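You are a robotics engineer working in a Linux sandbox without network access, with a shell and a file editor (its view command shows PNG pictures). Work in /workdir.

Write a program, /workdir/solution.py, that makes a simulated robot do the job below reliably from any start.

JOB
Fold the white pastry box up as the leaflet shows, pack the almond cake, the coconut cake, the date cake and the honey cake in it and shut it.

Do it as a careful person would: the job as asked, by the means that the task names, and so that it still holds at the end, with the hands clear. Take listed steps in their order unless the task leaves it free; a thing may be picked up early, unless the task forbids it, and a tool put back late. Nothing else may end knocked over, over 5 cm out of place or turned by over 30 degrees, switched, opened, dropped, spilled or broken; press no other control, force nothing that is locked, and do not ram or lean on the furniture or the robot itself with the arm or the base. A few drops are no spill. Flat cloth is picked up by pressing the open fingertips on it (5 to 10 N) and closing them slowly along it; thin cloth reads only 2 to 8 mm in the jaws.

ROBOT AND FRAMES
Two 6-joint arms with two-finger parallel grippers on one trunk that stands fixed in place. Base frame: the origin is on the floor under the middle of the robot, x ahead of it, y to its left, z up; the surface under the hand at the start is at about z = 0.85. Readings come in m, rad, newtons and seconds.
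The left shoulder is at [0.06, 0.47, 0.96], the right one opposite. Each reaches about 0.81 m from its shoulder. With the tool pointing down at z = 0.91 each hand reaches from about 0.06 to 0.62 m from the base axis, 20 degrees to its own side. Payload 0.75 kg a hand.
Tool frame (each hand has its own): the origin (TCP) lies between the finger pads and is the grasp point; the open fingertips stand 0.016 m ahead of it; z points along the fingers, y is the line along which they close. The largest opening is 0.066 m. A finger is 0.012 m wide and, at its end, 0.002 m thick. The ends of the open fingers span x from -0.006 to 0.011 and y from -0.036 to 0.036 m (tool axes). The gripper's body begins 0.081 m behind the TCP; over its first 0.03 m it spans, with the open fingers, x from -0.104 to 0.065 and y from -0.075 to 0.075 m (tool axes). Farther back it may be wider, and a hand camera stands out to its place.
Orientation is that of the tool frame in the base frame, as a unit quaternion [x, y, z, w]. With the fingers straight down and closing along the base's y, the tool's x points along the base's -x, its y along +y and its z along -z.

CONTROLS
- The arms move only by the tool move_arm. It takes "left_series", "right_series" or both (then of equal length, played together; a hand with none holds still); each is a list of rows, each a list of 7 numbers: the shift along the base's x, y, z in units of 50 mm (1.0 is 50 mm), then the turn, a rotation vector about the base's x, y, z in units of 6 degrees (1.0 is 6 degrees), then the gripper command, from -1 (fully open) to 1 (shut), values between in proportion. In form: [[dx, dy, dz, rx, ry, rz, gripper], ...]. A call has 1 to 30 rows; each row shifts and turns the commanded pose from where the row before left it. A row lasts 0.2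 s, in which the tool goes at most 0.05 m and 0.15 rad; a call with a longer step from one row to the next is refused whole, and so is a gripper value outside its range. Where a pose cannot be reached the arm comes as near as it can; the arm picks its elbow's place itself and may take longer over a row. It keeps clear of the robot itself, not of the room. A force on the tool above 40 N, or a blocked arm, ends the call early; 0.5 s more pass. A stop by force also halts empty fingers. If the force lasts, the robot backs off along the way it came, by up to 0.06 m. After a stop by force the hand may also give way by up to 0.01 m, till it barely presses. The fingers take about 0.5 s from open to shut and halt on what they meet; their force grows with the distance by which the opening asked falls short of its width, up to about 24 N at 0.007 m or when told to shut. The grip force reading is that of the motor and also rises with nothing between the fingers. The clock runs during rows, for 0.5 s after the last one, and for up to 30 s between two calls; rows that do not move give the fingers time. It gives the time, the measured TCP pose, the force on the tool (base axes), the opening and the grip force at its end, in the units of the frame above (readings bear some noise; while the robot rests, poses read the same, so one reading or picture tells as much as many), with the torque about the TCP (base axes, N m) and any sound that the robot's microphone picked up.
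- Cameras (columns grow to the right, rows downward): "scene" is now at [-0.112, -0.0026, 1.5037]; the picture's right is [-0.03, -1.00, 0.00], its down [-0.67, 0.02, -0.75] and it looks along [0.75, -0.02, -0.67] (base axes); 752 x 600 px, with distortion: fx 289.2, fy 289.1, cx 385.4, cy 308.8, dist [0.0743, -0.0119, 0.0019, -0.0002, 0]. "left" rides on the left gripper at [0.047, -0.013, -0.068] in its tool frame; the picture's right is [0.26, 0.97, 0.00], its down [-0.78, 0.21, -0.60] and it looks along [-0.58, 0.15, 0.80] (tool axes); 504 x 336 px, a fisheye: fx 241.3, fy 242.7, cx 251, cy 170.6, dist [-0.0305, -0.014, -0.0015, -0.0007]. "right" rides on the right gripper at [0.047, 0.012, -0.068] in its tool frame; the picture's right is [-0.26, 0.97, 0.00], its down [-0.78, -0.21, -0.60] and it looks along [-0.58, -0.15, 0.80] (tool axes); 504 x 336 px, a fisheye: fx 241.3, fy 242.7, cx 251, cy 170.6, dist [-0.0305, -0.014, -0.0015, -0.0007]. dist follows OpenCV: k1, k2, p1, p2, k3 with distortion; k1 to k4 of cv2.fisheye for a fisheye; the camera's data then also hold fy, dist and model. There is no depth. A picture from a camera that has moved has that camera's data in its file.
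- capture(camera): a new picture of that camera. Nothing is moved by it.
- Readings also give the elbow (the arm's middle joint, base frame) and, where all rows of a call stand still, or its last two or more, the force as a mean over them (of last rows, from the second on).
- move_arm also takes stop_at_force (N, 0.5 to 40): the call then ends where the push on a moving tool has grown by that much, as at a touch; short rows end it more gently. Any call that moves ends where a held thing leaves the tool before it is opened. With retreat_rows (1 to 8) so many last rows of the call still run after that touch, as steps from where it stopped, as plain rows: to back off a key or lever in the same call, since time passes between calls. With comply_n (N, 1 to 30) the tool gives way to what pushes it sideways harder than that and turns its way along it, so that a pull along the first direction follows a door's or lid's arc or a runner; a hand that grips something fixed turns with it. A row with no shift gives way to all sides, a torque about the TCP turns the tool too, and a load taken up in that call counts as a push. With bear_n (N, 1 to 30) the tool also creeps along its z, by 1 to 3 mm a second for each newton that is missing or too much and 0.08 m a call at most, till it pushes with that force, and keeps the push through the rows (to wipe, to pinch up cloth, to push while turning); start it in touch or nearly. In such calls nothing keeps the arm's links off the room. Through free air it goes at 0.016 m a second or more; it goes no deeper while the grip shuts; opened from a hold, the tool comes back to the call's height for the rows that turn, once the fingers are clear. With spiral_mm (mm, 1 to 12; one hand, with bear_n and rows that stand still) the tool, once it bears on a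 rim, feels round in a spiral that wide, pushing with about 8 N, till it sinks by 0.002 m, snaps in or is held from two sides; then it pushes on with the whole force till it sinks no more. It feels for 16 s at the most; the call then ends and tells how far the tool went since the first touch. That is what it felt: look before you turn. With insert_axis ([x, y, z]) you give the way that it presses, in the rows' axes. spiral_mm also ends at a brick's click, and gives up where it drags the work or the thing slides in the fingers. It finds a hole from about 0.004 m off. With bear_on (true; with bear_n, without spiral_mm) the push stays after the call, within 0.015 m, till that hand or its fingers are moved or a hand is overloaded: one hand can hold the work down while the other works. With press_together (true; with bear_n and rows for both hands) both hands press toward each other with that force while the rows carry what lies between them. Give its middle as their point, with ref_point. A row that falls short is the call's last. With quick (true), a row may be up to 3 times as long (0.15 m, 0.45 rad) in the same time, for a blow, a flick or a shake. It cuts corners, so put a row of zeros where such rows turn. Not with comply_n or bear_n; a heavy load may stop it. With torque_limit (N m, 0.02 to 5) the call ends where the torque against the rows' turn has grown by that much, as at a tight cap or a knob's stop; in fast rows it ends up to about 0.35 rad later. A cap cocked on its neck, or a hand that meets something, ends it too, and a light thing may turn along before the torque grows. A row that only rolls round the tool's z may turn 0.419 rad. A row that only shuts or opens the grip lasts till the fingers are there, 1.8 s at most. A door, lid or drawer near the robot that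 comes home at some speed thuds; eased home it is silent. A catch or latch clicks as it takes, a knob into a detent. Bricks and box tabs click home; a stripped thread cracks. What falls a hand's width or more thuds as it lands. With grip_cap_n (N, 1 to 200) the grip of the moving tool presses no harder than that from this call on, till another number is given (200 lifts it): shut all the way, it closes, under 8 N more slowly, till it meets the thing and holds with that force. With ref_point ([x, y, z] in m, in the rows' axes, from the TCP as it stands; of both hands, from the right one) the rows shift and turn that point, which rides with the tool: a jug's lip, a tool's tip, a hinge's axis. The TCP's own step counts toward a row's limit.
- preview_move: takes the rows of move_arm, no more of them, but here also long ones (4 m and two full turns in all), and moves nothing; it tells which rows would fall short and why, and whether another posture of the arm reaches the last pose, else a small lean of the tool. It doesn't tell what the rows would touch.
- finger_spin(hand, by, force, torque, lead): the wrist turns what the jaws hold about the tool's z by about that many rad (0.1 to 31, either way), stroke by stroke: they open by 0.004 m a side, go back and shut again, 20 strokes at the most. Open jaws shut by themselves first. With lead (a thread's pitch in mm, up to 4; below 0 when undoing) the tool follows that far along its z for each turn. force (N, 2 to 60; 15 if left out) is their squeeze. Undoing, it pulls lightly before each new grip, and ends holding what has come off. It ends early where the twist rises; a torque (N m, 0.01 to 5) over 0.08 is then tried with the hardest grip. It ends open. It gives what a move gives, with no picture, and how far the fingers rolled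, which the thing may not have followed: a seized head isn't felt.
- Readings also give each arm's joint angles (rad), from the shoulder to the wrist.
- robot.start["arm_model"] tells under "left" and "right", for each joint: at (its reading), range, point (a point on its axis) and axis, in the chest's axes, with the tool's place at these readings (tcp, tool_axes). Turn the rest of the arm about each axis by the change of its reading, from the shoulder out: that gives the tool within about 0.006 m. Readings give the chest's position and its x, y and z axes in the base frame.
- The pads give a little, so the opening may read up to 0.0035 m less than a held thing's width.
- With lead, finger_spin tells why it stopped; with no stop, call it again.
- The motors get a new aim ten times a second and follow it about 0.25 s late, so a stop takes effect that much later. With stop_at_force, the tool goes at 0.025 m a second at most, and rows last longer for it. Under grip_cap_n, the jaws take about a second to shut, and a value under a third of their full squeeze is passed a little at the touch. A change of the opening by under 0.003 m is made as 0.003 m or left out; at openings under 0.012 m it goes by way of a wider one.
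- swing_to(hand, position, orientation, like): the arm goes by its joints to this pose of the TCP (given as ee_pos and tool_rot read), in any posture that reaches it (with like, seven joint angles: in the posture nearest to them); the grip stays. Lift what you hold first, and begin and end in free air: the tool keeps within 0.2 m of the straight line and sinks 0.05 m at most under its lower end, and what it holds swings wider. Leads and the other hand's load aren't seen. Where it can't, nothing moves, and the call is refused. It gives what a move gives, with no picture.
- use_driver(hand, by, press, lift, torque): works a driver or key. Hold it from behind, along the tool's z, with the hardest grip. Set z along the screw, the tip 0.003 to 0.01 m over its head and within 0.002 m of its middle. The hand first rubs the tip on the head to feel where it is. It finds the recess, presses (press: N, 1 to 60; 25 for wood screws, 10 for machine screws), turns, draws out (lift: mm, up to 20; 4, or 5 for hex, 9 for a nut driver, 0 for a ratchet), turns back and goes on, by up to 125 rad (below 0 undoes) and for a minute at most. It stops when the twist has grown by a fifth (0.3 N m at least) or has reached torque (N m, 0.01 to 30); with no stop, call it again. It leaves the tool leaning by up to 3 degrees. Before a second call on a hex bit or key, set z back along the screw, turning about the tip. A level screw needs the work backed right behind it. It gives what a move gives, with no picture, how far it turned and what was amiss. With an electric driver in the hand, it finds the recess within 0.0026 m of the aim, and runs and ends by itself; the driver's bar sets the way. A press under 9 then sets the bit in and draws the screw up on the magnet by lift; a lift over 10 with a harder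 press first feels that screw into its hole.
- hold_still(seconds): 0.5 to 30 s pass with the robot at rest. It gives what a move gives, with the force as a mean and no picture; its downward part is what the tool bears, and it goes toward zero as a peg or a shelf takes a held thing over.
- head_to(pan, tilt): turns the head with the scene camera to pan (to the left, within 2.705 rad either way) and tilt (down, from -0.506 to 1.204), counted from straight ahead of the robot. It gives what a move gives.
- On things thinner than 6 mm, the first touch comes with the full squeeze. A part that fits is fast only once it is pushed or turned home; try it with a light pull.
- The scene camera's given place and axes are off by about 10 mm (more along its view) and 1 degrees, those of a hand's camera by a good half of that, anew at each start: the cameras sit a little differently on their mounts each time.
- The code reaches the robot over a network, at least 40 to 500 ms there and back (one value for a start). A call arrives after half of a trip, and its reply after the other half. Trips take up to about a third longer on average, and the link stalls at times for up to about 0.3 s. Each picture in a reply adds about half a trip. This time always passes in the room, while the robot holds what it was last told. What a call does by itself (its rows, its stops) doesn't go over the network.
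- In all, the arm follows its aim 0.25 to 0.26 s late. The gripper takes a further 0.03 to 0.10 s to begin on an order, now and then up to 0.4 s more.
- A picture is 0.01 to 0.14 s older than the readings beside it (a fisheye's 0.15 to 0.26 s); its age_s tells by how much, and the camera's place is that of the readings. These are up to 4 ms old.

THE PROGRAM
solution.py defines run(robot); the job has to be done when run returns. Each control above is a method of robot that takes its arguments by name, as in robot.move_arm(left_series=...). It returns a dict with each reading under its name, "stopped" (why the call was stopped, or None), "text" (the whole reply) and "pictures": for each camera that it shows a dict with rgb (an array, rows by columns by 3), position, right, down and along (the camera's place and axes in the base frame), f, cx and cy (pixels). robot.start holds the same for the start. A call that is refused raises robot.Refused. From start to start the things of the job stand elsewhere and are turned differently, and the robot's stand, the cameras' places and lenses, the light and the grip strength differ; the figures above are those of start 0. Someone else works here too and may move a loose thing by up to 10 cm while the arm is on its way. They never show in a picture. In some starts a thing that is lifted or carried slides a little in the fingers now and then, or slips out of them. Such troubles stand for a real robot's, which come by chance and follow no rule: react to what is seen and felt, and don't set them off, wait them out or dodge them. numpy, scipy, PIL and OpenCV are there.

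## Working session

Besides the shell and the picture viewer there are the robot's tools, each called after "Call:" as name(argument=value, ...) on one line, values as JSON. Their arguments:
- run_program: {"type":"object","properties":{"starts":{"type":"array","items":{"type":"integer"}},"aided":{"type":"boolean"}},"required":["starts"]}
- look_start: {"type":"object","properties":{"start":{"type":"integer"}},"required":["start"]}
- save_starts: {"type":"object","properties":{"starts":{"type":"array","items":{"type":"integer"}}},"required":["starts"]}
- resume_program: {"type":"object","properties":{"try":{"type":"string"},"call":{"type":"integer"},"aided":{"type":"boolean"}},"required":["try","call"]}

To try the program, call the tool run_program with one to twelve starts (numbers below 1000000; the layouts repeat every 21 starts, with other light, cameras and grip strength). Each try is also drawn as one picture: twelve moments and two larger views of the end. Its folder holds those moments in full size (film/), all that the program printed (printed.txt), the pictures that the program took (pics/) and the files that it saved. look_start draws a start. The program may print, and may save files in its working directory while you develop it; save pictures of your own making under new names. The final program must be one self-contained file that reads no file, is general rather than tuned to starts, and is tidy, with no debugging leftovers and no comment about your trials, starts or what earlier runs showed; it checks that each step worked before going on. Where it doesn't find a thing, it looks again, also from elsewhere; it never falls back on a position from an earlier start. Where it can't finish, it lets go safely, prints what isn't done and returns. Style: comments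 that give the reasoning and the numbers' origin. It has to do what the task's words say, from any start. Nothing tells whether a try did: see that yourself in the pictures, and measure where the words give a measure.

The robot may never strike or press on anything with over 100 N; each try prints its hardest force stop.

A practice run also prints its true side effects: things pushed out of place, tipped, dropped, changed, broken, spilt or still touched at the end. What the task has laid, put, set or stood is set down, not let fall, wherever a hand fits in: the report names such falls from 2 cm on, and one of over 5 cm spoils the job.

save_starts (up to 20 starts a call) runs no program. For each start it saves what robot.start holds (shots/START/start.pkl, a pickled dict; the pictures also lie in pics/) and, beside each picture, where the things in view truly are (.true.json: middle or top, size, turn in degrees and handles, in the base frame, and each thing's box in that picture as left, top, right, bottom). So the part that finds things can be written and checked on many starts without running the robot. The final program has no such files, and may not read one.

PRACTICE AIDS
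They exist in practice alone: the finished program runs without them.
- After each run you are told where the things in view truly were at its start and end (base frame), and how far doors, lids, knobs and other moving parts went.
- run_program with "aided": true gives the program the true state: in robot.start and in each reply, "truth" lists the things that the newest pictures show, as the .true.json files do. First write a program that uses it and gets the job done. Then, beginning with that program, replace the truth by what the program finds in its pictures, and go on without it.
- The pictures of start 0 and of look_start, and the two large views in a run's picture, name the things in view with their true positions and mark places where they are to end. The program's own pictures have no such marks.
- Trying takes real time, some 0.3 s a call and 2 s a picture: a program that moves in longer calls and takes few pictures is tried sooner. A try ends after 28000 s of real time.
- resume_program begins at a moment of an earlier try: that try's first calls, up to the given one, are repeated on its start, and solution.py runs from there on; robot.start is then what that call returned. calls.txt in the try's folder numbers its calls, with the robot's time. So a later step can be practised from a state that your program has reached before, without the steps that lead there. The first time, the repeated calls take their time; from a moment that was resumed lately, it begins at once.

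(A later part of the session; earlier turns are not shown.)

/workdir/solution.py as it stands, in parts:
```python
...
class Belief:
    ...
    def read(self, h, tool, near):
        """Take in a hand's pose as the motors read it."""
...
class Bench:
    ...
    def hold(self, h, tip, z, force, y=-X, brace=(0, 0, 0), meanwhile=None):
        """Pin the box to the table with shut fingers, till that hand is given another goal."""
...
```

```bash
cd /workdir && sed '/view_lid/,$d' runs/070_start76/out.txt | grep -E "cake [0-9]|take_cake:|put_cake|STOP|TROUBLE|DONE" | grep -v "| *$" | cut -c1-125 | head -70
```

```text
  (177) cake 0.78 105 date err -6,-5 yaw -74.0
  (177) cake 0.72  almo err -4,-9
  (177) cake 0.78  coco err -6,-6
  (177) cake 0.73  hone err -8,-6
  (180) cake 0.72 110 date err -4,-9 yaw -74.0
[182 445s] take_cake:1908 R 312,2,6 off -1,-4,-2 F 0,0,2 op 30.8 | dat=321,-277,863  
[183 448s] put_cake:2217 R 121,19,28 off -1,-1,1 F 0,0,1 op 30.8 | dat=338,-87,886 rw=98  
[184 450s] put_cake:2218 R 121,18,26 off -1,-2,-1 F 1,-1,2 op 68.1 | dat=338,-87,859  
  (188) cake 0.34 115 date err 25,171 yaw -90.0
  (191) cake 0.79  hone err -6,-4
  (191) cake 0.67  almo err -2,-8
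  (191) cake 0.72 90 date err -5,-7 yaw -90.0
  (191) cake 0.62  coco err -4,-6
  (194) cake 0.59  hone err -5,-11
[196 486s] take_cake:1908 R 238,42,6 off -3,-2,-1 F 0,-1,2 op 36.2 | hon=360,-202,863  
[197 490s] put_cake:1930 R -47,-23,30 off -1,-4,-1 F 4,-2,1 op 36.7 | hon=297,84,889  
[198 492s] put_cake:1930 R -48,-21,8 off -2,-2,2 F -1,1,3 op 36.7 | hon=299,85,867  
[199 494s] put_cake:1940 R -46,-20,6 off 0,-1,0 F -2,0,2 op 51.1 | hon=299,84,862  
[200 496s] put_cake:1941 R -46,-18,85 off -1,1,-1 F 1,0,-2 op 51.1 | box=321,37,-91  
  (202) cake 0.73  coco err -6,-6
  (202) cake 0.68  almo err -4,-9
  (202) cake 0.44 160 coco err -25,24
  (205) cake 0.80  coco err -6,-11
[207 516s] take_cake:1908 R 279,115,6 off -2,-2,-1 F 0,-1,2 op 41.2 | coc=434,-245,864  
[208 519s] put_cake:2217 R 45,29,47 off -2,-1,0 F -1,0,2 op 41.2 | coc=348,-12,905  
[209 521s] put_cake:2218 R 45,28,45 off -2,-2,-2 F 0,0,1 op 68.3 | coc=347,-12,863  
  (213) cake 0.80  coco err -4,-3
  (215) cake 0.80  coco err -3,-1
[216 543s] take_cake:1906 L 44,28,9 off 1,0,2 F 1,1,2 op 64.1 | rbe=87  
[217 547s] take_cake:1908 L 43,27,5 off -1,-1,-2 F -2,-1,1 op 42.0 | coc=346,-12,863  
[218 550s] put_cake:1930 L -19,31,20 off -2,1,-10 F 6,4,0 op 42.0 | coc=350,50,877  
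[219 551s] put_cake:1930 L -17,32,6 off 0,2,1 F 1,0,2 op 42.0 | coc=352,48,863  
  (224) cake 0.71  almo err -4,-9
  (224) cake 0.41  almo err -96,38
  (227) cake 0.77  almo err -5,-10
[229 578s] take_cake:1908 R 351,77,6 off -2,-2,-1 F 0,1,2 op 39.0 | alm=395,-317,864  
[230 582s] put_cake:1930 R 14,-22,29 off 0,-3,-2 F 4,-2,0 op 39.7 | alm=297,19,887  
[231 584s] put_cake:1930 R 12,-21,7 off -3,-2,1 F -1,-1,2 op 39.7 | alm=298,21,865  
[232 585s] put_cake:1940 R 14,-19,5 off 0,0,-1 F 0,0,1 op 51.1 | alm=298,21,863  
[233 587s] put_cake:1941 R 14,-18,83 off 0,1,-3 F -1,1,-2 op 50.9 | alm=299,21,863  
  (235) cake 0.37 25 date err 41,-81 yaw -90.0
  (237) cake 0.73 90 date err -5,-7 yaw -90.0
  (240) cake 0.73 90 date err -3,-11 yaw -90.0
[242 610s] take_cake:1908 R 125,16,3 off -1,-3,-1 F 1,-1,2 op 30.3 | dat=335,-86,859  
[243 612s] put_cake:2217 R 199,30,32 off 1,0,0 F -1,1,2 op 30.3 | dat=348,-160,887  
[244 615s] put_cake:2218 R 199,30,30 off 1,0,-2 F 0,-1,2 op 68.3 | dat=347,-158,863/t11  
  (248) cake 0.36 145 hone err 36,6
  (251) cake 0.66 90 date err -6,-4 yaw -92.0
  (254) cake 0.66 95 date err -4,-8 yaw -92.0
[256 650s] take_cake:1908 R 193,26,3 off -2,-2,-1 F 0,1,2 op 28.8 | dat=344,-157,863/t10  
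[257 653s] put_cake:1930 R 38,28,31 off -3,-2,-1 F 1,0,2 op 29.8 | dat=347,-3,891/t9  
[258 655s] put_cake:1930 R 39,27,6 off -2,-3,0 F 0,0,2 op 29.8 | dat=347,-3,867/t10  
[259 656s] put_cake:1940 R 40,29,5 off 0,-1,-1 F -1,1,1 op 41.0 | dat=346,-5,862  
```

```bash
cd /workdir && cp dev/p9_job.py keep/p9_070.py && cat dev/p7_tray.py
```

```text
# ---------------------------------------------------------------- the leaflet's steps 2 to 6
# A crease springs back by 13 degrees and about 0.4 of the rest, so each fold is overbent:
# to stand at 90 degrees, a wall has to be laid nearly flat on the floor for some seconds.

FRONT_REACH = 0.0955    # from the front crease to the flat inner wall's edge
FLICKS = ((21, 12), (23, 14), (19, 8), (21, 4), (23, 8), (25, 10), (25, 5), (25, 16))    # N and degrees


class Tray(Bench):
    """Folds the lower part of the box."""

    def view_side(self, h, *guesses):
        s = SIDE[h]
        self.hands.go(h, self.risen(h, 0.07), Step(self.at((s * 0.125, -0.1, 0.075), tilted(-s * 12, 0)), 0.04),
                      rest=2, free=True)
        self.look(h, *guesses)

    def hold_floor(self, h, v, force, brace=(0, 0, 0)):
        """Hold the floor a little on this hand's side of the middle, leaning clear of the wall."""
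        if h not in self.hands.holding:
            self.hands.go(h, self.risen(h, 0.066))
            self.hold(h, (SIDE[h] * 0.023, v, 0.0035), tilted(26, 0) if h == L else tilted(-28, 12),
                      force, brace=brace)

    def flick(self, h, pad, force, tilt, angles):
        """Lift a flat side: no finger gets under card that lies on the table, but a pad pressed
        against its cut edge takes it up by friction."""
        hands, outward = self.hands, self.along(SIDE[h] * X)
        hands.go(h, pad(WALL + 0.008, 0, tilt, lift=0.03), pad(WALL + 0.008, 0, tilt, lift=0.006),
                 pad(WALL + 0.007, 0, tilt, down=6), pad(WALL + 0.007, 0, tilt, down=9),
                 pad(WALL + 0.002, 0, tilt, out=-4, down=8), pad(WALL, 0, tilt, out=-0.8 * force, down=6), rest=1)
        # Far out, the arm is so stiff that 3 mm cost half of the force: go by where the edge is felt.
        self.belief.x[self.belief.BOX] += np.clip(hands.stray(h) @ outward, -0.006, 0.003) * outward
        hands.go(h, pad(WALL, 0, tilt, out=-force, down=5), pad(WALL, 0, tilt, out=-force),
                 *[pad(WALL - ramp(a, (15, 70), (0, 0.012)), a, ramp(a, (0, 30, 100), (tilt, 14, 35)),
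                       out=-ramp(a, (30, 70), (force, 0)), over=ramp(a, (0, 14), (0, 0.25 * force))) for a in angles],
                 stride=0.05, swing=0.15)

    def raise_side(self, h):
        hands, s, side = self.hands, SIDE[h], h + " side"
        pad = self.pad((s * HALF_U, 0), s * X, -s)

        def state(wall, ears):
            return {side: wall, h + " front ear": ears, h + " back ear": ears}

        self.view_side(h)
        for force, tilt in FLICKS:
            self.hold_floor(OTHER[h], 0.0, 25, brace=5 * s * X)
            angle = self.degrees(side)
            if angle < 25:
                if angle < 6:    # a first lift leaves the rim in the air, so that the second cannot slip
                    self.flick(h, pad, force, tilt, (7, 18, 32))
                    if hands.stray(h)[2] < -0.008:    # the joints' friction holds a far hand back
                        hands.trim(h, (0, 0, 1))
                        hands.go(h, hands.arm[h].last)
                        hands.untrim(h)
                    hands.go(h, pad(WALL + 0.012, 27, 12))
                self.flick(h, pad, force, 10, (7, 18, 30, 40, 50, 60, 70))
            else:
                hands.go(h, pad(0.075, 45, 30), pad(0.07, angle - 22, 30), pad(0.034, angle - 22, 30),
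                         *[pad(0.034, a, 30, over=4) for a in np.arange(angle, 75, 12)])
            # The creases give way slowly at the last, so the force comes on by degrees.
            hands.go(h, *[pad(0.0335, a, ramp(a, (70, 100), (25, 35)), 0.028, over=4.5) for a in (84, 100, 116, 132)],
                     *[pad(0.035, a, 35, 0.028, over=ramp(a, (143, 165, 173), (7, 13, 20)))
                       for a in (143, 150, 155, 159, 162, 165, 167, 169, 171, 173)], rest=11, stride=0.05, swing=0.15)
            hands.go(h, pad(0.035, 150, 35), pad(0.035, 125, 35), pad(0.04, 100, 35), pad(0.07, 80, 35))
            self.belief.doubt(0.003, 1.5, 1)
            # The ears lag behind as the wall goes down, and stay bent outward.
            self.view_side(h, state((88, 5), (-38, 10)), state((4, 5), (0, 3)), state((68, 10), (-12, 15)),
                           state((30, 14), (0, 6)))
            if self.degrees(side) > 82:
                return
        raise Trouble(f"the {side} does not stand")

    def fold_ear(self, h, end):
        """One finger sweeps the ear round the wall's end; then the jaws press it flat on the wall."""
        hands, s, e, ear = self.hands, SIDE[h], 1 if end == "back" else -1, f"{h} {end} ear"
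        lean, last_tilt = {L: (0, 12), R: (20, 15) if end == "back" else (8, 12)}[h]
        radius = 0.039 if end == "back" else 0.043    # the ears are 52 and 59 mm long

        def finger(point, gap, tilt, wall=None):
            ct, st = cos_sin(tilt)
            inward, z = -s * X * ct + Z * st, -s * X * st - Z * ct + np.tan(lean * DEG) * Y
            side = self.panels(**{h + " side": wall} if wall else {})[h + " side"]
            return Step(self.at(apply(side, point) - inward * gap / 2, z, s * inward), gap)

        def sweep(a, lift=0.0):
            (ca, sa), r = cos_sin(a), radius - ramp(a, (30, 90), (0, 0.003))
            point = s * (HALF_U + ramp(a, (30, 110), (0.018, 0.024)) + lift), e * (EAR_V + r * ca), r * sa
            return finger(point, ramp(a, (10, 65), (0, 0.055)), ramp(a, (30, 100), (30, last_tilt)))

        for _ in range(3):
            first = min(-25, self.degrees(ear) - 24)
            shut = finger((s * (HALF_U + 0.024), e * (EAR_V - 0.03), 0.003), 0, last_tilt, 94)
            hands.go(h, sweep(first, 0.055), sweep(first), *map(sweep, np.arange(first + 20, 0, 20)),
                     *map(sweep, (12, 30, 48, 66, 84, 105, 130)), Step(blend(sweep(130).T, shut.T, 0.5), 0.03), shut, rest=2)
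            both = hands.opening(h) > 0.004    # the wall alone reads 2 mm, with the ear 6 or more
            hands.go(h, Step(shut.T, 0.04), sweep(130), sweep(100, 0.01), sweep(80, 0.055))
            self.belief.doubt(0.002, 1, 3)
            if both:
                self.belief.assume_angles({ear: (90, 5)})
                return
            self.view_side(h, {ear: (10, 15)}, {ear: (-30, 12)}, {ear: (55, 15)}, {ear: (90, 6)})
        raise Trouble(f"the {ear} does not fold")

    def fold_ears(self, h):
        hands, s = self.hands, SIDE[h]
        self.hold_floor(OTHER[h], 0.035, 20)
        for end in ("front", "back")[::s]:
            self.fold_ear(h, end)
        # The pinch has bent the wall outward a little, and the front wall needs it upright.
        pad = self.pad((s * HALF_U, 0), s * X, -s)
        self.view_side(h, {h + " side": (85, 5)})
        for angle in (92, 99, 106):
            if self.degrees(h + " side") > 86.5:
                return
            hands.go(h, pad(0.075, 62, 25, 0.0), pad(0.036, 55, 25, 0.0), pad(0.035, 80, 25, 0.0),
                     pad(0.035, angle, 25, 0.0, over=5), rest=2)
            hands.go(h, pad(0.036, 65, 25, 0.0), pad(0.075, 70, 25, 0.0))
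            self.belief.doubt(0.002, 1, 1)
            self.view_side(h, {h + " side": (88, 4)})

    def crease_front(self):
        """Lift the flat front and break in the inner wall's crease. Left stiff, that crease stays
        straight when the wall is rolled in, and the tabs miss their slots."""
        hands, u, lean = self.hands, -0.03, 10
        pad = self.pad((u, -HALF_V), -Y, -1, lean)

        def fork(front, top, inner, gap=0.0, depth=0.009, down=0.0, lead=0):
            """The jaws across the inner wall from its free edge, the tips `depth` from its crease."""
            place = apply(self.panels(front=front, top=top, inner=inner)["inner"], (u, ROLL_V[1] - depth, 0))
            turned = self.panels(front=front, top=top, inner=inner + lead)["inner"][:3, :3]
            return Step(self.at(place, turned @ Y + np.tan(lean * DEG) * X, turned @ Z), gap, -down * Z)

        # With the front out over the table's edge, a finger gets under it.
        guess = {}
        for overhang in (0.022, 0.032, 0.014, 0.042):
            self.place(self.edge + HALF_V + FRONT_REACH - overhang, self.y, 0.007)
            hands.go(R, self.risen(R, 0.066))
            self.hold(R, (0.024, 0.04, 0.0035), tilted(-28, 17), 18, meanwhile=[
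                self.risen(L, 0.075), Step(self.at((-0.1, -0.13, 0.08), tilted(10, 10)), 0.04)])
            hands.go(L, self.at((-0.03, -0.16, 0.06), tilted(10, 10), Y), rest=2, free=True)
            self.look(L, guess)
            hands.go(L, pad(FRONT_REACH + 0.011, 0, 34, 0.035, 0.02), pad(FRONT_REACH + 0.009, 0, 34, 0.035, -0.006),
                     pad(FRONT_REACH - 0.002, 0, 34, 0.035, -0.007), pad(FRONT_REACH - 0.007, 0, 36, 0.035, -0.006),
                     *[pad(FRONT_REACH - ramp(a, (0, 25), (0.011, 0.022)), a, 38, 0.03, over=2.5) for a in (2, 8, 16, 28, 40)])
            hands.go(L, pad(0.062, 45, 35, 0.03, over=3), fork(42, 7, 7, 0.015), fork(42, 7, 7), rest=2)
            if hands.opening(L) > 0.001:
                break
            hands.move({L: [fork(42, 7, 7, 0.04), fork(42, 7, 7, 0.04, 0.06), self.at((-0.1, -0.13, 0.1), tilted(10, 10))],
                        R: self.aside(R)})
            self.belief.doubt(0.003, 1.5, 0)
            guess = {"front": (3, 3), "top": (2, 3), "inner": (0, 3)}
        else:
            raise Trouble("the front does not lift")
        peak, rest = 112, 58
        hands.move({L: [fork(ramp(t, (0, 0.7), (42, 3)), 7 + 5 * t, 7 + (peak - 7) * t, down=4.5 * min(1, 2 * t),
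                             lead=6 * min(1, 3 * t)) for t in np.linspace(0.125, 1, 8)],
                    R: [self.risen(R, 0.065), self.at((0.13, 0, 0.09), tilted(-30, 0))]}, rest=1)
        hands.go(L, fork(5, 6, (peak + rest) / 2), fork(12, 0, rest), fork(12, 0, rest, 0.025), fork(12, 0, rest, 0.03, 0.065))
        self.belief.doubt(0.006, 2, 1)
        hands.go(L, Step(up(hands.aim(L), 0.03), 0.0), self.at((-0.13, -0.06, 0.11), tilted(15, 0), Y))

    def roll_front(self):
        """The right hand raises the front wall with one finger, and brings its top over and the inner
        wall down with the other. Gives its pose as it ends, pinching the doubled wall lightly."""
        hands, u, lean = self.hands, 0.035, -18
        pad = self.pad((u, -HALF_V), -Y, 1, lean)

        def clamp(near, far, push, line):
            near, far = np.array([u, *near]), np.array([u, *far])
            line = unit(line if line is not None else far - near)
            T = self.at((near + far) / 2, np.cross(line, X) + np.tan(lean * DEG) * X, -line)
            return Step(T, np.linalg.norm(far - near), self.along(push))

        def rolled(both):
            """`both` is the sum of the angles at the top's two creases."""
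            top = ramp(both, (55, 120, 152, 175), (8, 25, 27, 60))
            near = -HALF_V - 0.001 - ramp(both, (60, 75, 105, 125), (0, 0.001, 0.001, 0)), ramp(both, (60, 100), (0.032, 0.019))
            far = apply(self.panels(front=91, top=top, inner=both - top)["inner"],
                        (u, ROLL_V[1] - ramp(both, (50, 80), (0.04, 0.035)), -CARD / 2))[1:]
            return clamp(near, far, ramp(both, (60, 90, 110, 140, 170), (3.5, 1, 1, 4, 5)) * Y
                         - ramp(both, (65, 100, 135, 170), (0, 5, 6, 3)) * Z, None)

        hands.go(R, pad(0.085, 0, 38, OPEN, 0.03), pad(0.07, 0, 38, OPEN, 0.003), pad(0.056, 0, 38, OPEN, 0.002),
                 pad(0.047, 0, 38, OPEN, 0.002, out=-2),
                 *[pad(ramp(a, (0, 20, 60), (0.047, 0.042, 0.031)), a, ramp(a, (20, 75), (38, 56)), OPEN, over=4)
                   for a in (10, 20, 32, 45, 60, 75, 90)], rest=1)
        hands.trim(R, (1, 1, 1))
        hands.go(R, *map(rolled, (55, 66, 77, 88, 99, 110)), rest=1)
        hands.trim(R, (1, 0, 1))
        hands.go(R, *map(rolled, (118, 126, 134, 142, 150, 158, 166)), rest=1)
        hands.untrim(R)
        # A hard pinch jams the tabs on the floor; at 12 N they can still slide into the slots.
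        pinch = clamp((-0.0705, 0.0155), (-0.0705, 0.0155), -3 * Z, np.r_[0, cos_sin(-3)])
        hands.go(R, pinch, rest=6, grip_cap_n=12)
        return pinch.T

    def catch_tabs(self, pinch):
        """The left hand presses the wall's top down while the right one rocks the pinched wall."""
        hands = self.hands

        def top(height=0.0):
            return self.at((-0.058, -0.069, 0.05 + height), tilted(35, 0))

        hands.go(L, up(hands.aim(L), 0.03), self.shifted(top(0.03), (-0.015, 0.06, 0)), top(0.015), rest=2, free=True)
        self.belief.doubt(0.002, 1, 1)
        self.look(L, {"front": (91, 3), "top": (52, 10), "inner": (122, 10)})
        hands.go(L, top(0.007), top(), *[Step(top(), push=-force * Z) for force in (10, 20, 20, 30, 30)], rest=2)
        hands.holding[L] = Step(top(), 0.0, -39 * Z)
        pinch = hands.tool(R)
        for rock in (0, -4, *(4, -4) * 6):    # the tabs walk toward their slots by a millimetre each time
            hands.go(R, Step(about(apply(pinch, TIP), self.along(X), rock * DEG) @ pinch, 0.0, -3 * Z), rest=3)
            if hands.clicks >= 2:
                break
            if hands.force(L)[2] < 31:    # the arm stops at 40 N
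                hands.holding[L].push -= 2.5 * Z
        hands.go(R, Step(pinch, 0.035), pinch, self.shifted(pinch, (0.02, 0, 0.045)), grip_cap_n=200)
        hands.go(L, Step(top(), push=-20 * Z), Step(top(), push=-5 * Z), top(0.01), top(0.04))
        self.belief.doubt(0.006, 2, 1)

    def press_tabs(self, across):
        """Both hands press the wall's top, each above a tab, to seat the tabs in their slots."""
        hands = self.hands
        tops = {h: self.at((SIDE[h] * 0.05, across, 0.05), tilted(-SIDE[h] * 28, 0)) for h in HANDS}
        hands.move({h: [up(tops[h], 0.02), up(tops[h], 0.006), Step(tops[h], push=-10 * Z)] for h in HANDS}, rest=1)
        for force in (24, 32, 39):
            if hands.move({h: [Step(tops[h], push=-force * Z)] for h in HANDS}, rest=3) or hands.clicks >= 2:
                break
        hands.move({h: [Step(tops[h], push=-8 * Z), tops[h], up(tops[h], 0.02)] for h in HANDS})
        self.belief.doubt(0.004, 2, 1)

    def view_front(self):
        """Look at the front wall with both hands. Tells whether it stands: let go with its tabs
        out of their slots, it springs back to about 52 degrees."""
        self.hands.move({h: [self.risen(h, 0.075), Step(self.at((SIDE[h] * 0.08, -0.075, 0.085), tilted(-SIDE[h] * 28, 0)), 0.0)]
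                         for h in HANDS}, rest=2, free=True)
        standing = {"front": (90, 2), "top": (86, 1), "inner": (93, 1)}
        sprung = {"front": (52, 12), "top": (40, 8), "inner": (69, 10)}
        self.look(L, standing, sprung)
        stands = self.degrees("front") > 80
        self.look(R, standing if stands else {})
        return stands

    def fold_front(self):
        hands = self.hands
        self.crease_front()
        self.belief.assume_angles({"front": (10, 6), "top": (18, 10), "inner": (42, 10)})
        for _ in range(4):
            for h in HANDS:    # a pinch sets a side upright; leaning in by 2 degrees, it jams the wall's top
                self.take_wall(h=h)
                self.leave_wall(h)
            hands.move({L: [Step(self.at((-0.06, 0.02, 0.09), tilted(20, 0)), 0.0)],
                        R: [self.at((0.15, -0.1, 0.09), tilted(-30, 10)),
                            Step(self.at((0.08, -0.17, 0.08), tilted(-20, 10), -Y), OPEN)]}, rest=2, free=True)
            self.look(R)
            self.hold(L, (-0.024, 0.035, 0.0035), tilted(26, -5), 24)
            hands.clicks = 0
            self.catch_tabs(self.roll_front())
            for presses, across in enumerate((-0.0695, -0.071, -0.068, None)):
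                if not self.view_front():
                    break
                if presses and hands.clicks >= (2 if across else 1):    # two clicks may sound as one
                    return
                if across:
                    self.press_tabs(across)
        raise Trouble("the front wall's tabs do not click into their slots")

    def fold_tray(self):
        self.drag_blank(0.37, self.y)
        for h in HANDS:
            self.hands.go(OTHER[h], *self.aside(OTHER[h]))
            self.raise_side(h)
        for h in (R, L):
            self.fold_ears(h)
            if h == R:
                self.hands.move({L: [self.risen(L, 0.066), self.at((-0.11, 0.06, 0.09), tilted(25, 0))],
                                 R: [Step(self.at((0.1, 0.03, 0.09), tilted(-25, 0)), 0.0)]}, rest=2, free=True)
                self.look(L)
        self.fold_front()
        self.belief.lock({"front": 89.5, "top": 86.5, "inner": 93,
                          **{f"{h} {flap}": 89.7 for h in HANDS for flap in ("side", "front ear", "back ear")}})
```

```bash
cd /workdir && cat dev/p8_lid.py; ls dev/p0* 2>/dev/null && cat dev/p0*
```

```text
# ---------------------------------------------------------------- the leaflet's steps 7 to 9

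WING_V = 0.207    # the middle of a wing's straight edge


class Lid(Tray):
    """Folds the lid and shuts it."""

    def astride(self, u, near, far, lean, push=(0, 0, 0)):
        """The left hand's fingertips at two places (v, w) of the box's cross-section at u."""
        near, far = np.array([u, *near]), np.array([u, *far])
        line = unit(far - near)
        T = self.at((near + far) / 2, np.cross(line, X) + np.tan(lean * DEG) * X, line)
        return Step(T, np.linalg.norm(far - near), self.along(push))

    def hook(self, point, pitch, depth, gap, lean, push=(0, 0, 0)):
        """The left hand with its far finger behind `point`, the tip `depth` below it."""
        c, s = cos_sin(pitch)
        far = point[1:] + depth * np.array([s, -c])
        return self.astride(point[0], far - gap * np.array([c, s]), far, lean, push)

    def prop_lid(self):
        """Swing the tray up about the lid's crease while the lid is held flat. The lid then stands
        off the table by 15 degrees, and a finger gets under each wing."""
        hands = self.hands

        def grip(angle):
            swung = about(np.array([0, LID_V, CARD / 2]), -X, angle * DEG)
            return self.at(apply(swung, (-HALF_U, -0.015, 0.026)), tilted(0, 14 - 0.55 * angle))

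        self.take_wall(14)
        self.carry_wall(self.lid_x(), self.y, 14)
        self.hold(R, (0.025, 0.19, 0.004), tilted(-35, 14), 17)
        # A pull away from the crease keeps the back wall straight, so that the lid's crease takes the bend.
        hands.go(L, *[Step(grip(a), push=1.5 * Z + self.along(3 * np.r_[0, cos_sin(170 - a)]))
                      for a in np.linspace(8, 57, 6)], rest=3)
        hands.go(L, *map(grip, (44, 32, 20)))
        hands.move({L: [*map(grip, (14, 7, 0, 0)), Step(grip(0), 0.035), grip(0), up(grip(0), 0.06)],
                    R: [up(hands.aim(R), rise) for rise in (0.012, 0.035, 0.08)]})
        self.belief.doubt(0.004, 2, 1)
        self.view_wing(L, {"lid": (15, 4)}, {"lid": (4, 4)})

    def view_wing(self, h, *guesses):
        hands, s = self.hands, SIDE[h]
        away = self.at((0.13, 0.14, 0.1), tilted(-30, 10)) if h == L else self.at((-0.1, 0.16, 0.1), tilted(22, 0))
        hands.move({h: [self.risen(h, 0.095), Step(self.at((s * 0.125, 0.115, 0.1), tilted(-s * 20, 5)), 0.05)],
                    OTHER[h]: [self.risen(OTHER[h], 0.1), Step(away, 0.0)]}, rest=2, free=True)
        self.look(h, *guesses)

    def fold_wing(self, h):
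        """A finger slips under the wing, the other hand pins the lid down, and the finger lays the wing
        flat on it for some seconds, so that it stays a little past upright and enters the box freely."""
        hands, s, wing = self.hands, SIDE[h], h + " wing"
        pad = self.pad((s * LID_U, WING_V), s * X, -s, 10 if h == R else 0)

        def sweep(a):
            return pad(ramp(a, (14, 38), (0.0225, 0.028)), a, ramp(a, (14, 38, 60, 80, 130), (48, 32, 24, 24, 36)),
                       ramp(a, (30, 110), (0.064, 0.028)), over=5)

        self.view_wing(h)
        for _ in range(4):
            if self.degrees("lid") < 9.5:
                self.prop_lid()
                self.view_wing(h)
            hands.go(h, pad(0.057, 0, 48, 0.064, 0.07), pad(0.057, 0, 48, 0.064, 0.008), rest=2, free=True)
            self.look(h)
            hands.trim(h, (0, 0, 1))
            hands.go(h, pad(0.027, 0, 48, 0.064, 0.004))    # 10 mm under it; deeper, it would shove the box
            hands.untrim(h)
            if h == L:
                self.hold(R, (0.012, 0.19, 0.004), tilted(-35, 16), 21, brace=-3 * X)
            else:
                self.hold(L, (-0.02, 0.195, 0.0035), tilted(18, 0), 21, brace=3 * X)
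            hands.go(h, *map(sweep, (14, 14, 26, 38, 50, 62, 75, 90, 104, 118, 132)), rest=1, stride=0.05, swing=0.15)
            hands.go(h, *[pad(0.0284, a, 36, 0.028, over=f) for a, f in ((148, 7), (158, 10), (164, 13), (170, 16))], rest=14)
            hands.go(h, pad(0.0284, 150, 36, 0.028), pad(0.0284, 125, 36, 0.028), pad(0.0324, 100, 36, 0.028),
                     pad(0.072, 75, 36, 0.028))
            hands.move({OTHER[h]: [up(hands.aim(OTHER[h]), rise) for rise in (0.02, 0.07)], h: [up(hands.aim(h), 0.03)]})
            self.belief.doubt(0.005, 2.5, 2)
            self.view_wing(h, {wing: (96, 6)}, {wing: (4, 6)}, {wing: (55, 20)})
            if self.degrees(wing) > 84:
                return
        raise Trouble(f"the lid's {wing} does not fold")

    def view_lid(self, *guesses):
        """Look at the tray, the raised lid and its tuck from the upper left."""
        self.hands.go(L, self.risen(L, 0.13), Step(self.at((-0.11, 0.04, 0.21), tilted(30, 20)), OPEN), rest=2, free=True)
        self.look(L, *guesses)

    def raise_lid(self):
        """Raise the back wall and the lid by the left wing, with the right hand on the floor."""
        hands = self.hands

        def grip(back):
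            place = apply(self.panels(back=back)["left wing"], (-LID_U - 0.023, 0.205, 0))
            return self.at(place, tilted(0, ramp(back, (0, 91), (5, 48))))

        for _ in range(3):
            start = self.degrees("back")
            hands.go(L, self.risen(L, 0.1), Step(up(grip(start), 0.06), 0.035), up(grip(start), 0.03), rest=2, free=True)
            self.look(L)
            self.pin_floor()
            hands.go(L, grip(start), grip(start), Step(grip(start), 0.0), rest=2)
            if hands.opening(L) > 0.001:
                hands.go(L, *map(grip, np.linspace(start + 9, 93, 10)), rest=2)
                hands.go(L, *map(grip, (80, 65, 50)))
                start = 50
            hands.go(L, Step(grip(start), 0.035), grip(start), self.shifted(grip(start), (-0.02, -0.045, 0.05)))
            self.belief.doubt(0.004, 2, 2)
            self.view_lid({"back": (33, 7), "lid": (22, 5)}, {"back": (3, 5), "lid": (15, 4)})
            if self.degrees("back") > 20:
                return
        raise Trouble("the back wall and the lid do not rise")

    def pin_floor(self):
        """The right hand holds the floor, turned round so that its bulky side is away from the lid."""
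        if R not in self.hands.holding:
            self.hands.go(R, self.risen(R, 0.1), Step(self.at((0.08, 0.03, 0.11), tilted(-35, 10), -Y), 0.0),
                          self.at((0.03, 0, 0.11), tilted(-32, 12), X))
            self.hold(R, (0, -0.013, 0.004), tilted(-32, 12), 17, X)

    def bend_tuck(self):
        """Pull the lid upright, take the tuck between the jaws and bend it as the lid goes back down."""
        hands, u = self.hands, -0.05

        def rise(back, depth=0.025):
            both = back + self.degrees("lid")
            edge = apply(self.panels(back=back)["tuck"], (u, 0.302, 0))
            return self.hook(edge, ramp(both, (75, 110), (0, 16)), depth, ramp(both, (60, 105), (OPEN, 0.02)),
                             ramp(both, (60, 105), (15, 0)))

        def fork(back, tuck, gap=0.0, lead=0):
            place = apply(self.panels(back=back, tuck=tuck)["tuck"], (u, TUCK_V + 0.009, 0))
            line = np.r_[0, cos_sin(back + self.degrees("lid") + tuck + lead - 90)]
            return Step(self.at(place, np.cross(line, X), line), gap)

        for _ in range(3):
            back, tuck = self.degrees("back"), self.degrees("tuck")
            hands.go(L, self.shifted(rise(back - 5, -0.04).T, (-0.05, -0.03, 0.02)), rise(back - 5, -0.04), rise(back - 5),
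                     *map(rise, np.linspace(back, 90, 6)), rest=1)
            hands.go(L, fork(89, tuck, 0.015), fork(89, tuck), rest=1)
            bent = {"tuck": (tuck, 10)}
            if hands.opening(L) > 0.001:
                hands.go(L, *[fork(89 - 76 * t, tuck + (118 - tuck) * t, lead=6 * min(1, 3 * t))
                              for t in np.linspace(0.1, 1, 10)], rest=2)
                # If it stayed in the jaws to the end, it springs back to 65 degrees.
                bent = {"tuck": (65, 4) if hands.opening(L) > 0.001 else (30, 20)}
                hands.go(L, fork(23, 90), fork(35, 62), fork(35, 62, 0.03), fork(35, 62, 0.05))
            else:
                hands.go(L, fork(89, tuck, 0.05))
            hands.go(L, up(hands.aim(L), 0.06), self.shifted(hands.aim(L), (-0.09, -0.06, 0.05)))
            self.belief.doubt(0.004, 2, 1)
            self.view_lid({"back": (29, 6), "lid": (21, 4), **bent})
            if self.degrees("tuck") > 45:
                return
        raise Trouble("the lid's tuck does not fold")

    def fold_lid(self):
        hands = self.hands
        self.prop_lid()
        for h in HANDS:
            self.fold_wing(h)
        if self.belief.box()[0, 3] < self.edge + 0.048:    # it would tip over the table's edge
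            self.place(self.edge + 0.068, self.y)
        self.raise_lid()
        self.bend_tuck()
        hands.go(R, up(hands.aim(R), 0.02), up(hands.aim(R), 0.09), self.at((0.1, -0.01, 0.11), tilted(-28, 5), -Y),
                 *self.aside(R)[1:])

    def lower_lid(self):
        """Pull the lid forward and down, squeeze its tuck inward and enter it behind the front wall.
        The right hand stops the box from sliding: first at its front, then at its back."""
        hands, u, lean = self.hands, -0.02, 18
        back, lid, tuck = map(self.degrees, ("back", "lid", "tuck"))

        def on_lid(back, lid, behind):
            return apply(self.panels(back=back, lid=lid)["lid"], (u, TUCK_V - behind, -CARD / 2))

        def pull(back, lid, push=(0, 0, 0), pitch=0):
            if back + lid < 90:    # not deep while the lid is low, or the camera lands on the wing
                return self.hook(on_lid(back, lid, 0), 0, ramp(back + lid, (50, 80), (0.018, 0.026)), OPEN, lean, push)
            return self.hook(on_lid(back, lid, 0.026), pitch, 0, OPEN, lean, push)

        def squeeze(lid, tuck, force, down=1.5, clear=0.0):
            _, v, w = apply(self.panels(back=90, lid=lid, tuck=tuck)["tuck"], (u, TUCK_V + 0.022, -CARD / 2))
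            # The near finger stays above the front wall's rim, or it would shove the box.
            return self.astride(u, (v - clear, max(w, 0.054)), on_lid(90, lid, 0.028)[1:], lean, (0, force, -down))

        def sink(lid, near, force):
            return self.astride(u, near, on_lid(90, lid, 0.028)[1:], lean, (0, 0, -force))

        front = self.at((0.02, -0.081, 0.02), tilted(-38, 26))
        behind = self.at((0.03, 0.089, 0.022), tilted(-40, -6))
        above = self.shifted(pull(back, lid).T, (0, 0.016, 0.065))
        hands.move({R: [Step(self.shifted(front, (0.02, -0.03, 0.07)), 0.0), self.shifted(front, (0, -0.015, 0)), front],
                    L: [self.shifted(above, (-0.1, -0.05, 0)), Step(above, OPEN), up(above, -0.065)]})
        hands.move({L: [*[pull(a, lid) for a in np.linspace(back, 91, 8)],
                        *[pull(92, a, (0, -1, -1)) for a in np.linspace(min(lid + 7, 58), 60, 6)]],
                    R: [front, Step(front, push=self.along(2 * Y))]}, rest=1)
        hands.go(R, self.shifted(front, (0, -0.02, 0)), self.at((0.13, -0.1, 0.05), tilted(-35, 10)),
                 self.at((0.13, 0.12, 0.05), tilted(-40, -6)), self.shifted(behind, (0, 0.025, 0.005)), behind)
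        hands.go(L, pull(90, 63, -Z, 6), squeeze(65, tuck, 0, clear=0.016), squeeze(66, tuck, 0), rest=1)
        hands.move({L: [squeeze(67, 80, 3), squeeze(68, 95, 4), squeeze(70, 104, 4)],
                    R: [Step(behind, push=self.along(-4 * Y))]}, rest=2)
        hands.go(L, squeeze(73, 104, 4), squeeze(76, 102, 4, 2), squeeze(80, 98, 3.5, 3), rest=1)
        # Both hands ease off together, or the one that is left would shove the box away.
        hands.move({L: [squeeze(82, 96, 0, 3), squeeze(83, 96, 0, 3)], R: [behind, self.shifted(behind, (0, 0.015, 0))]})
        hands.go(L, sink(84, (-0.07, 0.058), 3), sink(85, (-0.076, 0.062), 3), sink(87, (-0.079, 0.06), 4),
                 sink(90, (-0.079, 0.057), 4), rest=3)
        hands.move({L: [hands.aim(L), up(hands.aim(L), 0.012), up(hands.aim(L), 0.05)],
                    R: [self.shifted(behind, (0, 0.025, 0)), self.shifted(behind, (0.12, 0.025, 0.07))]})
        self.belief.doubt(0.007, 3, 1)

    def view_shut(self):
        """Look at the box from the front. Gives the angle by which its lid is ajar.

        Open or shut, it has nearly the same edges, so this goes by shades: cakes show as warm
        colour, and as much of the tuck as stands out as a dark band behind the front wall."""
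        belief, sprung = self.belief, {"back": (45, 12), "lid": (45, 12), "tuck": (66, 5)}
        self.hands.go(L, self.risen(L, 0.12), Step(self.at((-0.04, -0.1, 0.12), tilted(25, 20)), OPEN), rest=2, free=True)
        shut = [{"back": (87.5, 2), "lid": (lid, 3), "tuck": (88, 2)} for lid in (92, 84)]
        photo, camera = self.look(L, *shut, sprung)
        camera = inverse(up(belief.box(), WALL + CARD)) @ camera
        us, vs = np.arange(-65, 65) / 1000, np.arange(-64, 60) / 1000
        rgb, blind = (plan_view(photo.pic, camera, np.eye(4), us, vs, image) for image in (photo.pic["rgb"], photo.blind))
        rgb, clear = rgb + 1.0, blind < 0.1
        warmth = ((rgb[..., 0] - rgb[..., 2]) / rgb.sum(2))[clear]
        if len(warmth) < 2000 or np.percentile(warmth, 96) - np.median(warmth) > 0.11:    # cakes 0.25, a lid 0.05
            belief.assume_angles(sprung)
            return 90
        rows = np.ma.median(np.ma.masked_array(rgb.mean(2), ~clear), 1)
        band = np.ma.filled(rows[vs < 0] < 0.8 * np.ma.median(rows[vs >= 0]), False).sum() / 1000
        ajar = band * camera[2, 3] / (vs[0] + band - camera[1, 3]) / (TUCK_V - LID_V) / DEG
        belief.assume_angles({"back": (87.5, 2), "lid": (92.5 - ajar, 2), "tuck": (88, 2)})
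        return ajar

    def press_lid(self, force):
        """Press the lid home just behind its front edge, drawing it forward a little."""
        def spot(lid):
            return self.at(apply(self.panels(back=89, lid=lid)["lid"], (-0.01, TUCK_V - 0.018, -CARD)), tilted(20, 0))

        start = min(self.degrees("back") + self.degrees("lid") - 92, 86)
        self.hands.go(L, Step(up(spot(start), 0.035), 0.0), up(spot(start), 0.006),
                      *[Step(spot(a), push=-5 * Z) for a in np.linspace(start, 91, 4)],
                      Step(spot(91), push=self.along((0, -2, -force))), rest=6)
        self.hands.go(L, Step(spot(91), push=-4 * Z), up(spot(91), 0.005), up(spot(91), 0.05))
        self.belief.doubt(0.004, 2, 1)

    def shut(self):
        for _ in range(4):
            self.view_lid()
            self.place(self.packing_x(), self.belief.box()[1, 3], 0.02)
            self.lower_lid()
            ajar = self.view_shut()
            for force in (7, 12, 18):
                if not 1 < ajar < 22:
                    break
                self.press_lid(force)
                ajar = self.view_shut()
            if ajar < 3:
                return
            if ajar < 22:
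                break
        raise Trouble("the lid does not stay shut")
```

```bash
cd /workdir && python3 - <<'E'
s=open('dev/p1_geom.py').read()
if not s.startswith('"""'):
    s='''"""Folds the pastry box as its leaflet shows, packs the four cakes in it and shuts it.

The arms are soft and read their pose some millimetres and degrees wrong, so all moves are planned in
the box's own frame. A model of the blank is fitted to the hand cameras' pictures, which keeps one
estimate of the box, its flaps and the arms' and cameras' errors up to date. Each fold is checked by
sight, by the jaws' opening or by the tabs' click, and done again if it did not hold.
"""
'''+s
open('dev/p1_geom.py','w').write(s)
E
cat dev/p[0-9]_*.py > solution.py && python3 -m py_compile solution.py && cp solution.py keep/prod_071.py && (python3 -m pyflakes solution.py 2>/dev/null || true); awk 'length>130' solution.py | wc -l
```

```text
1
```

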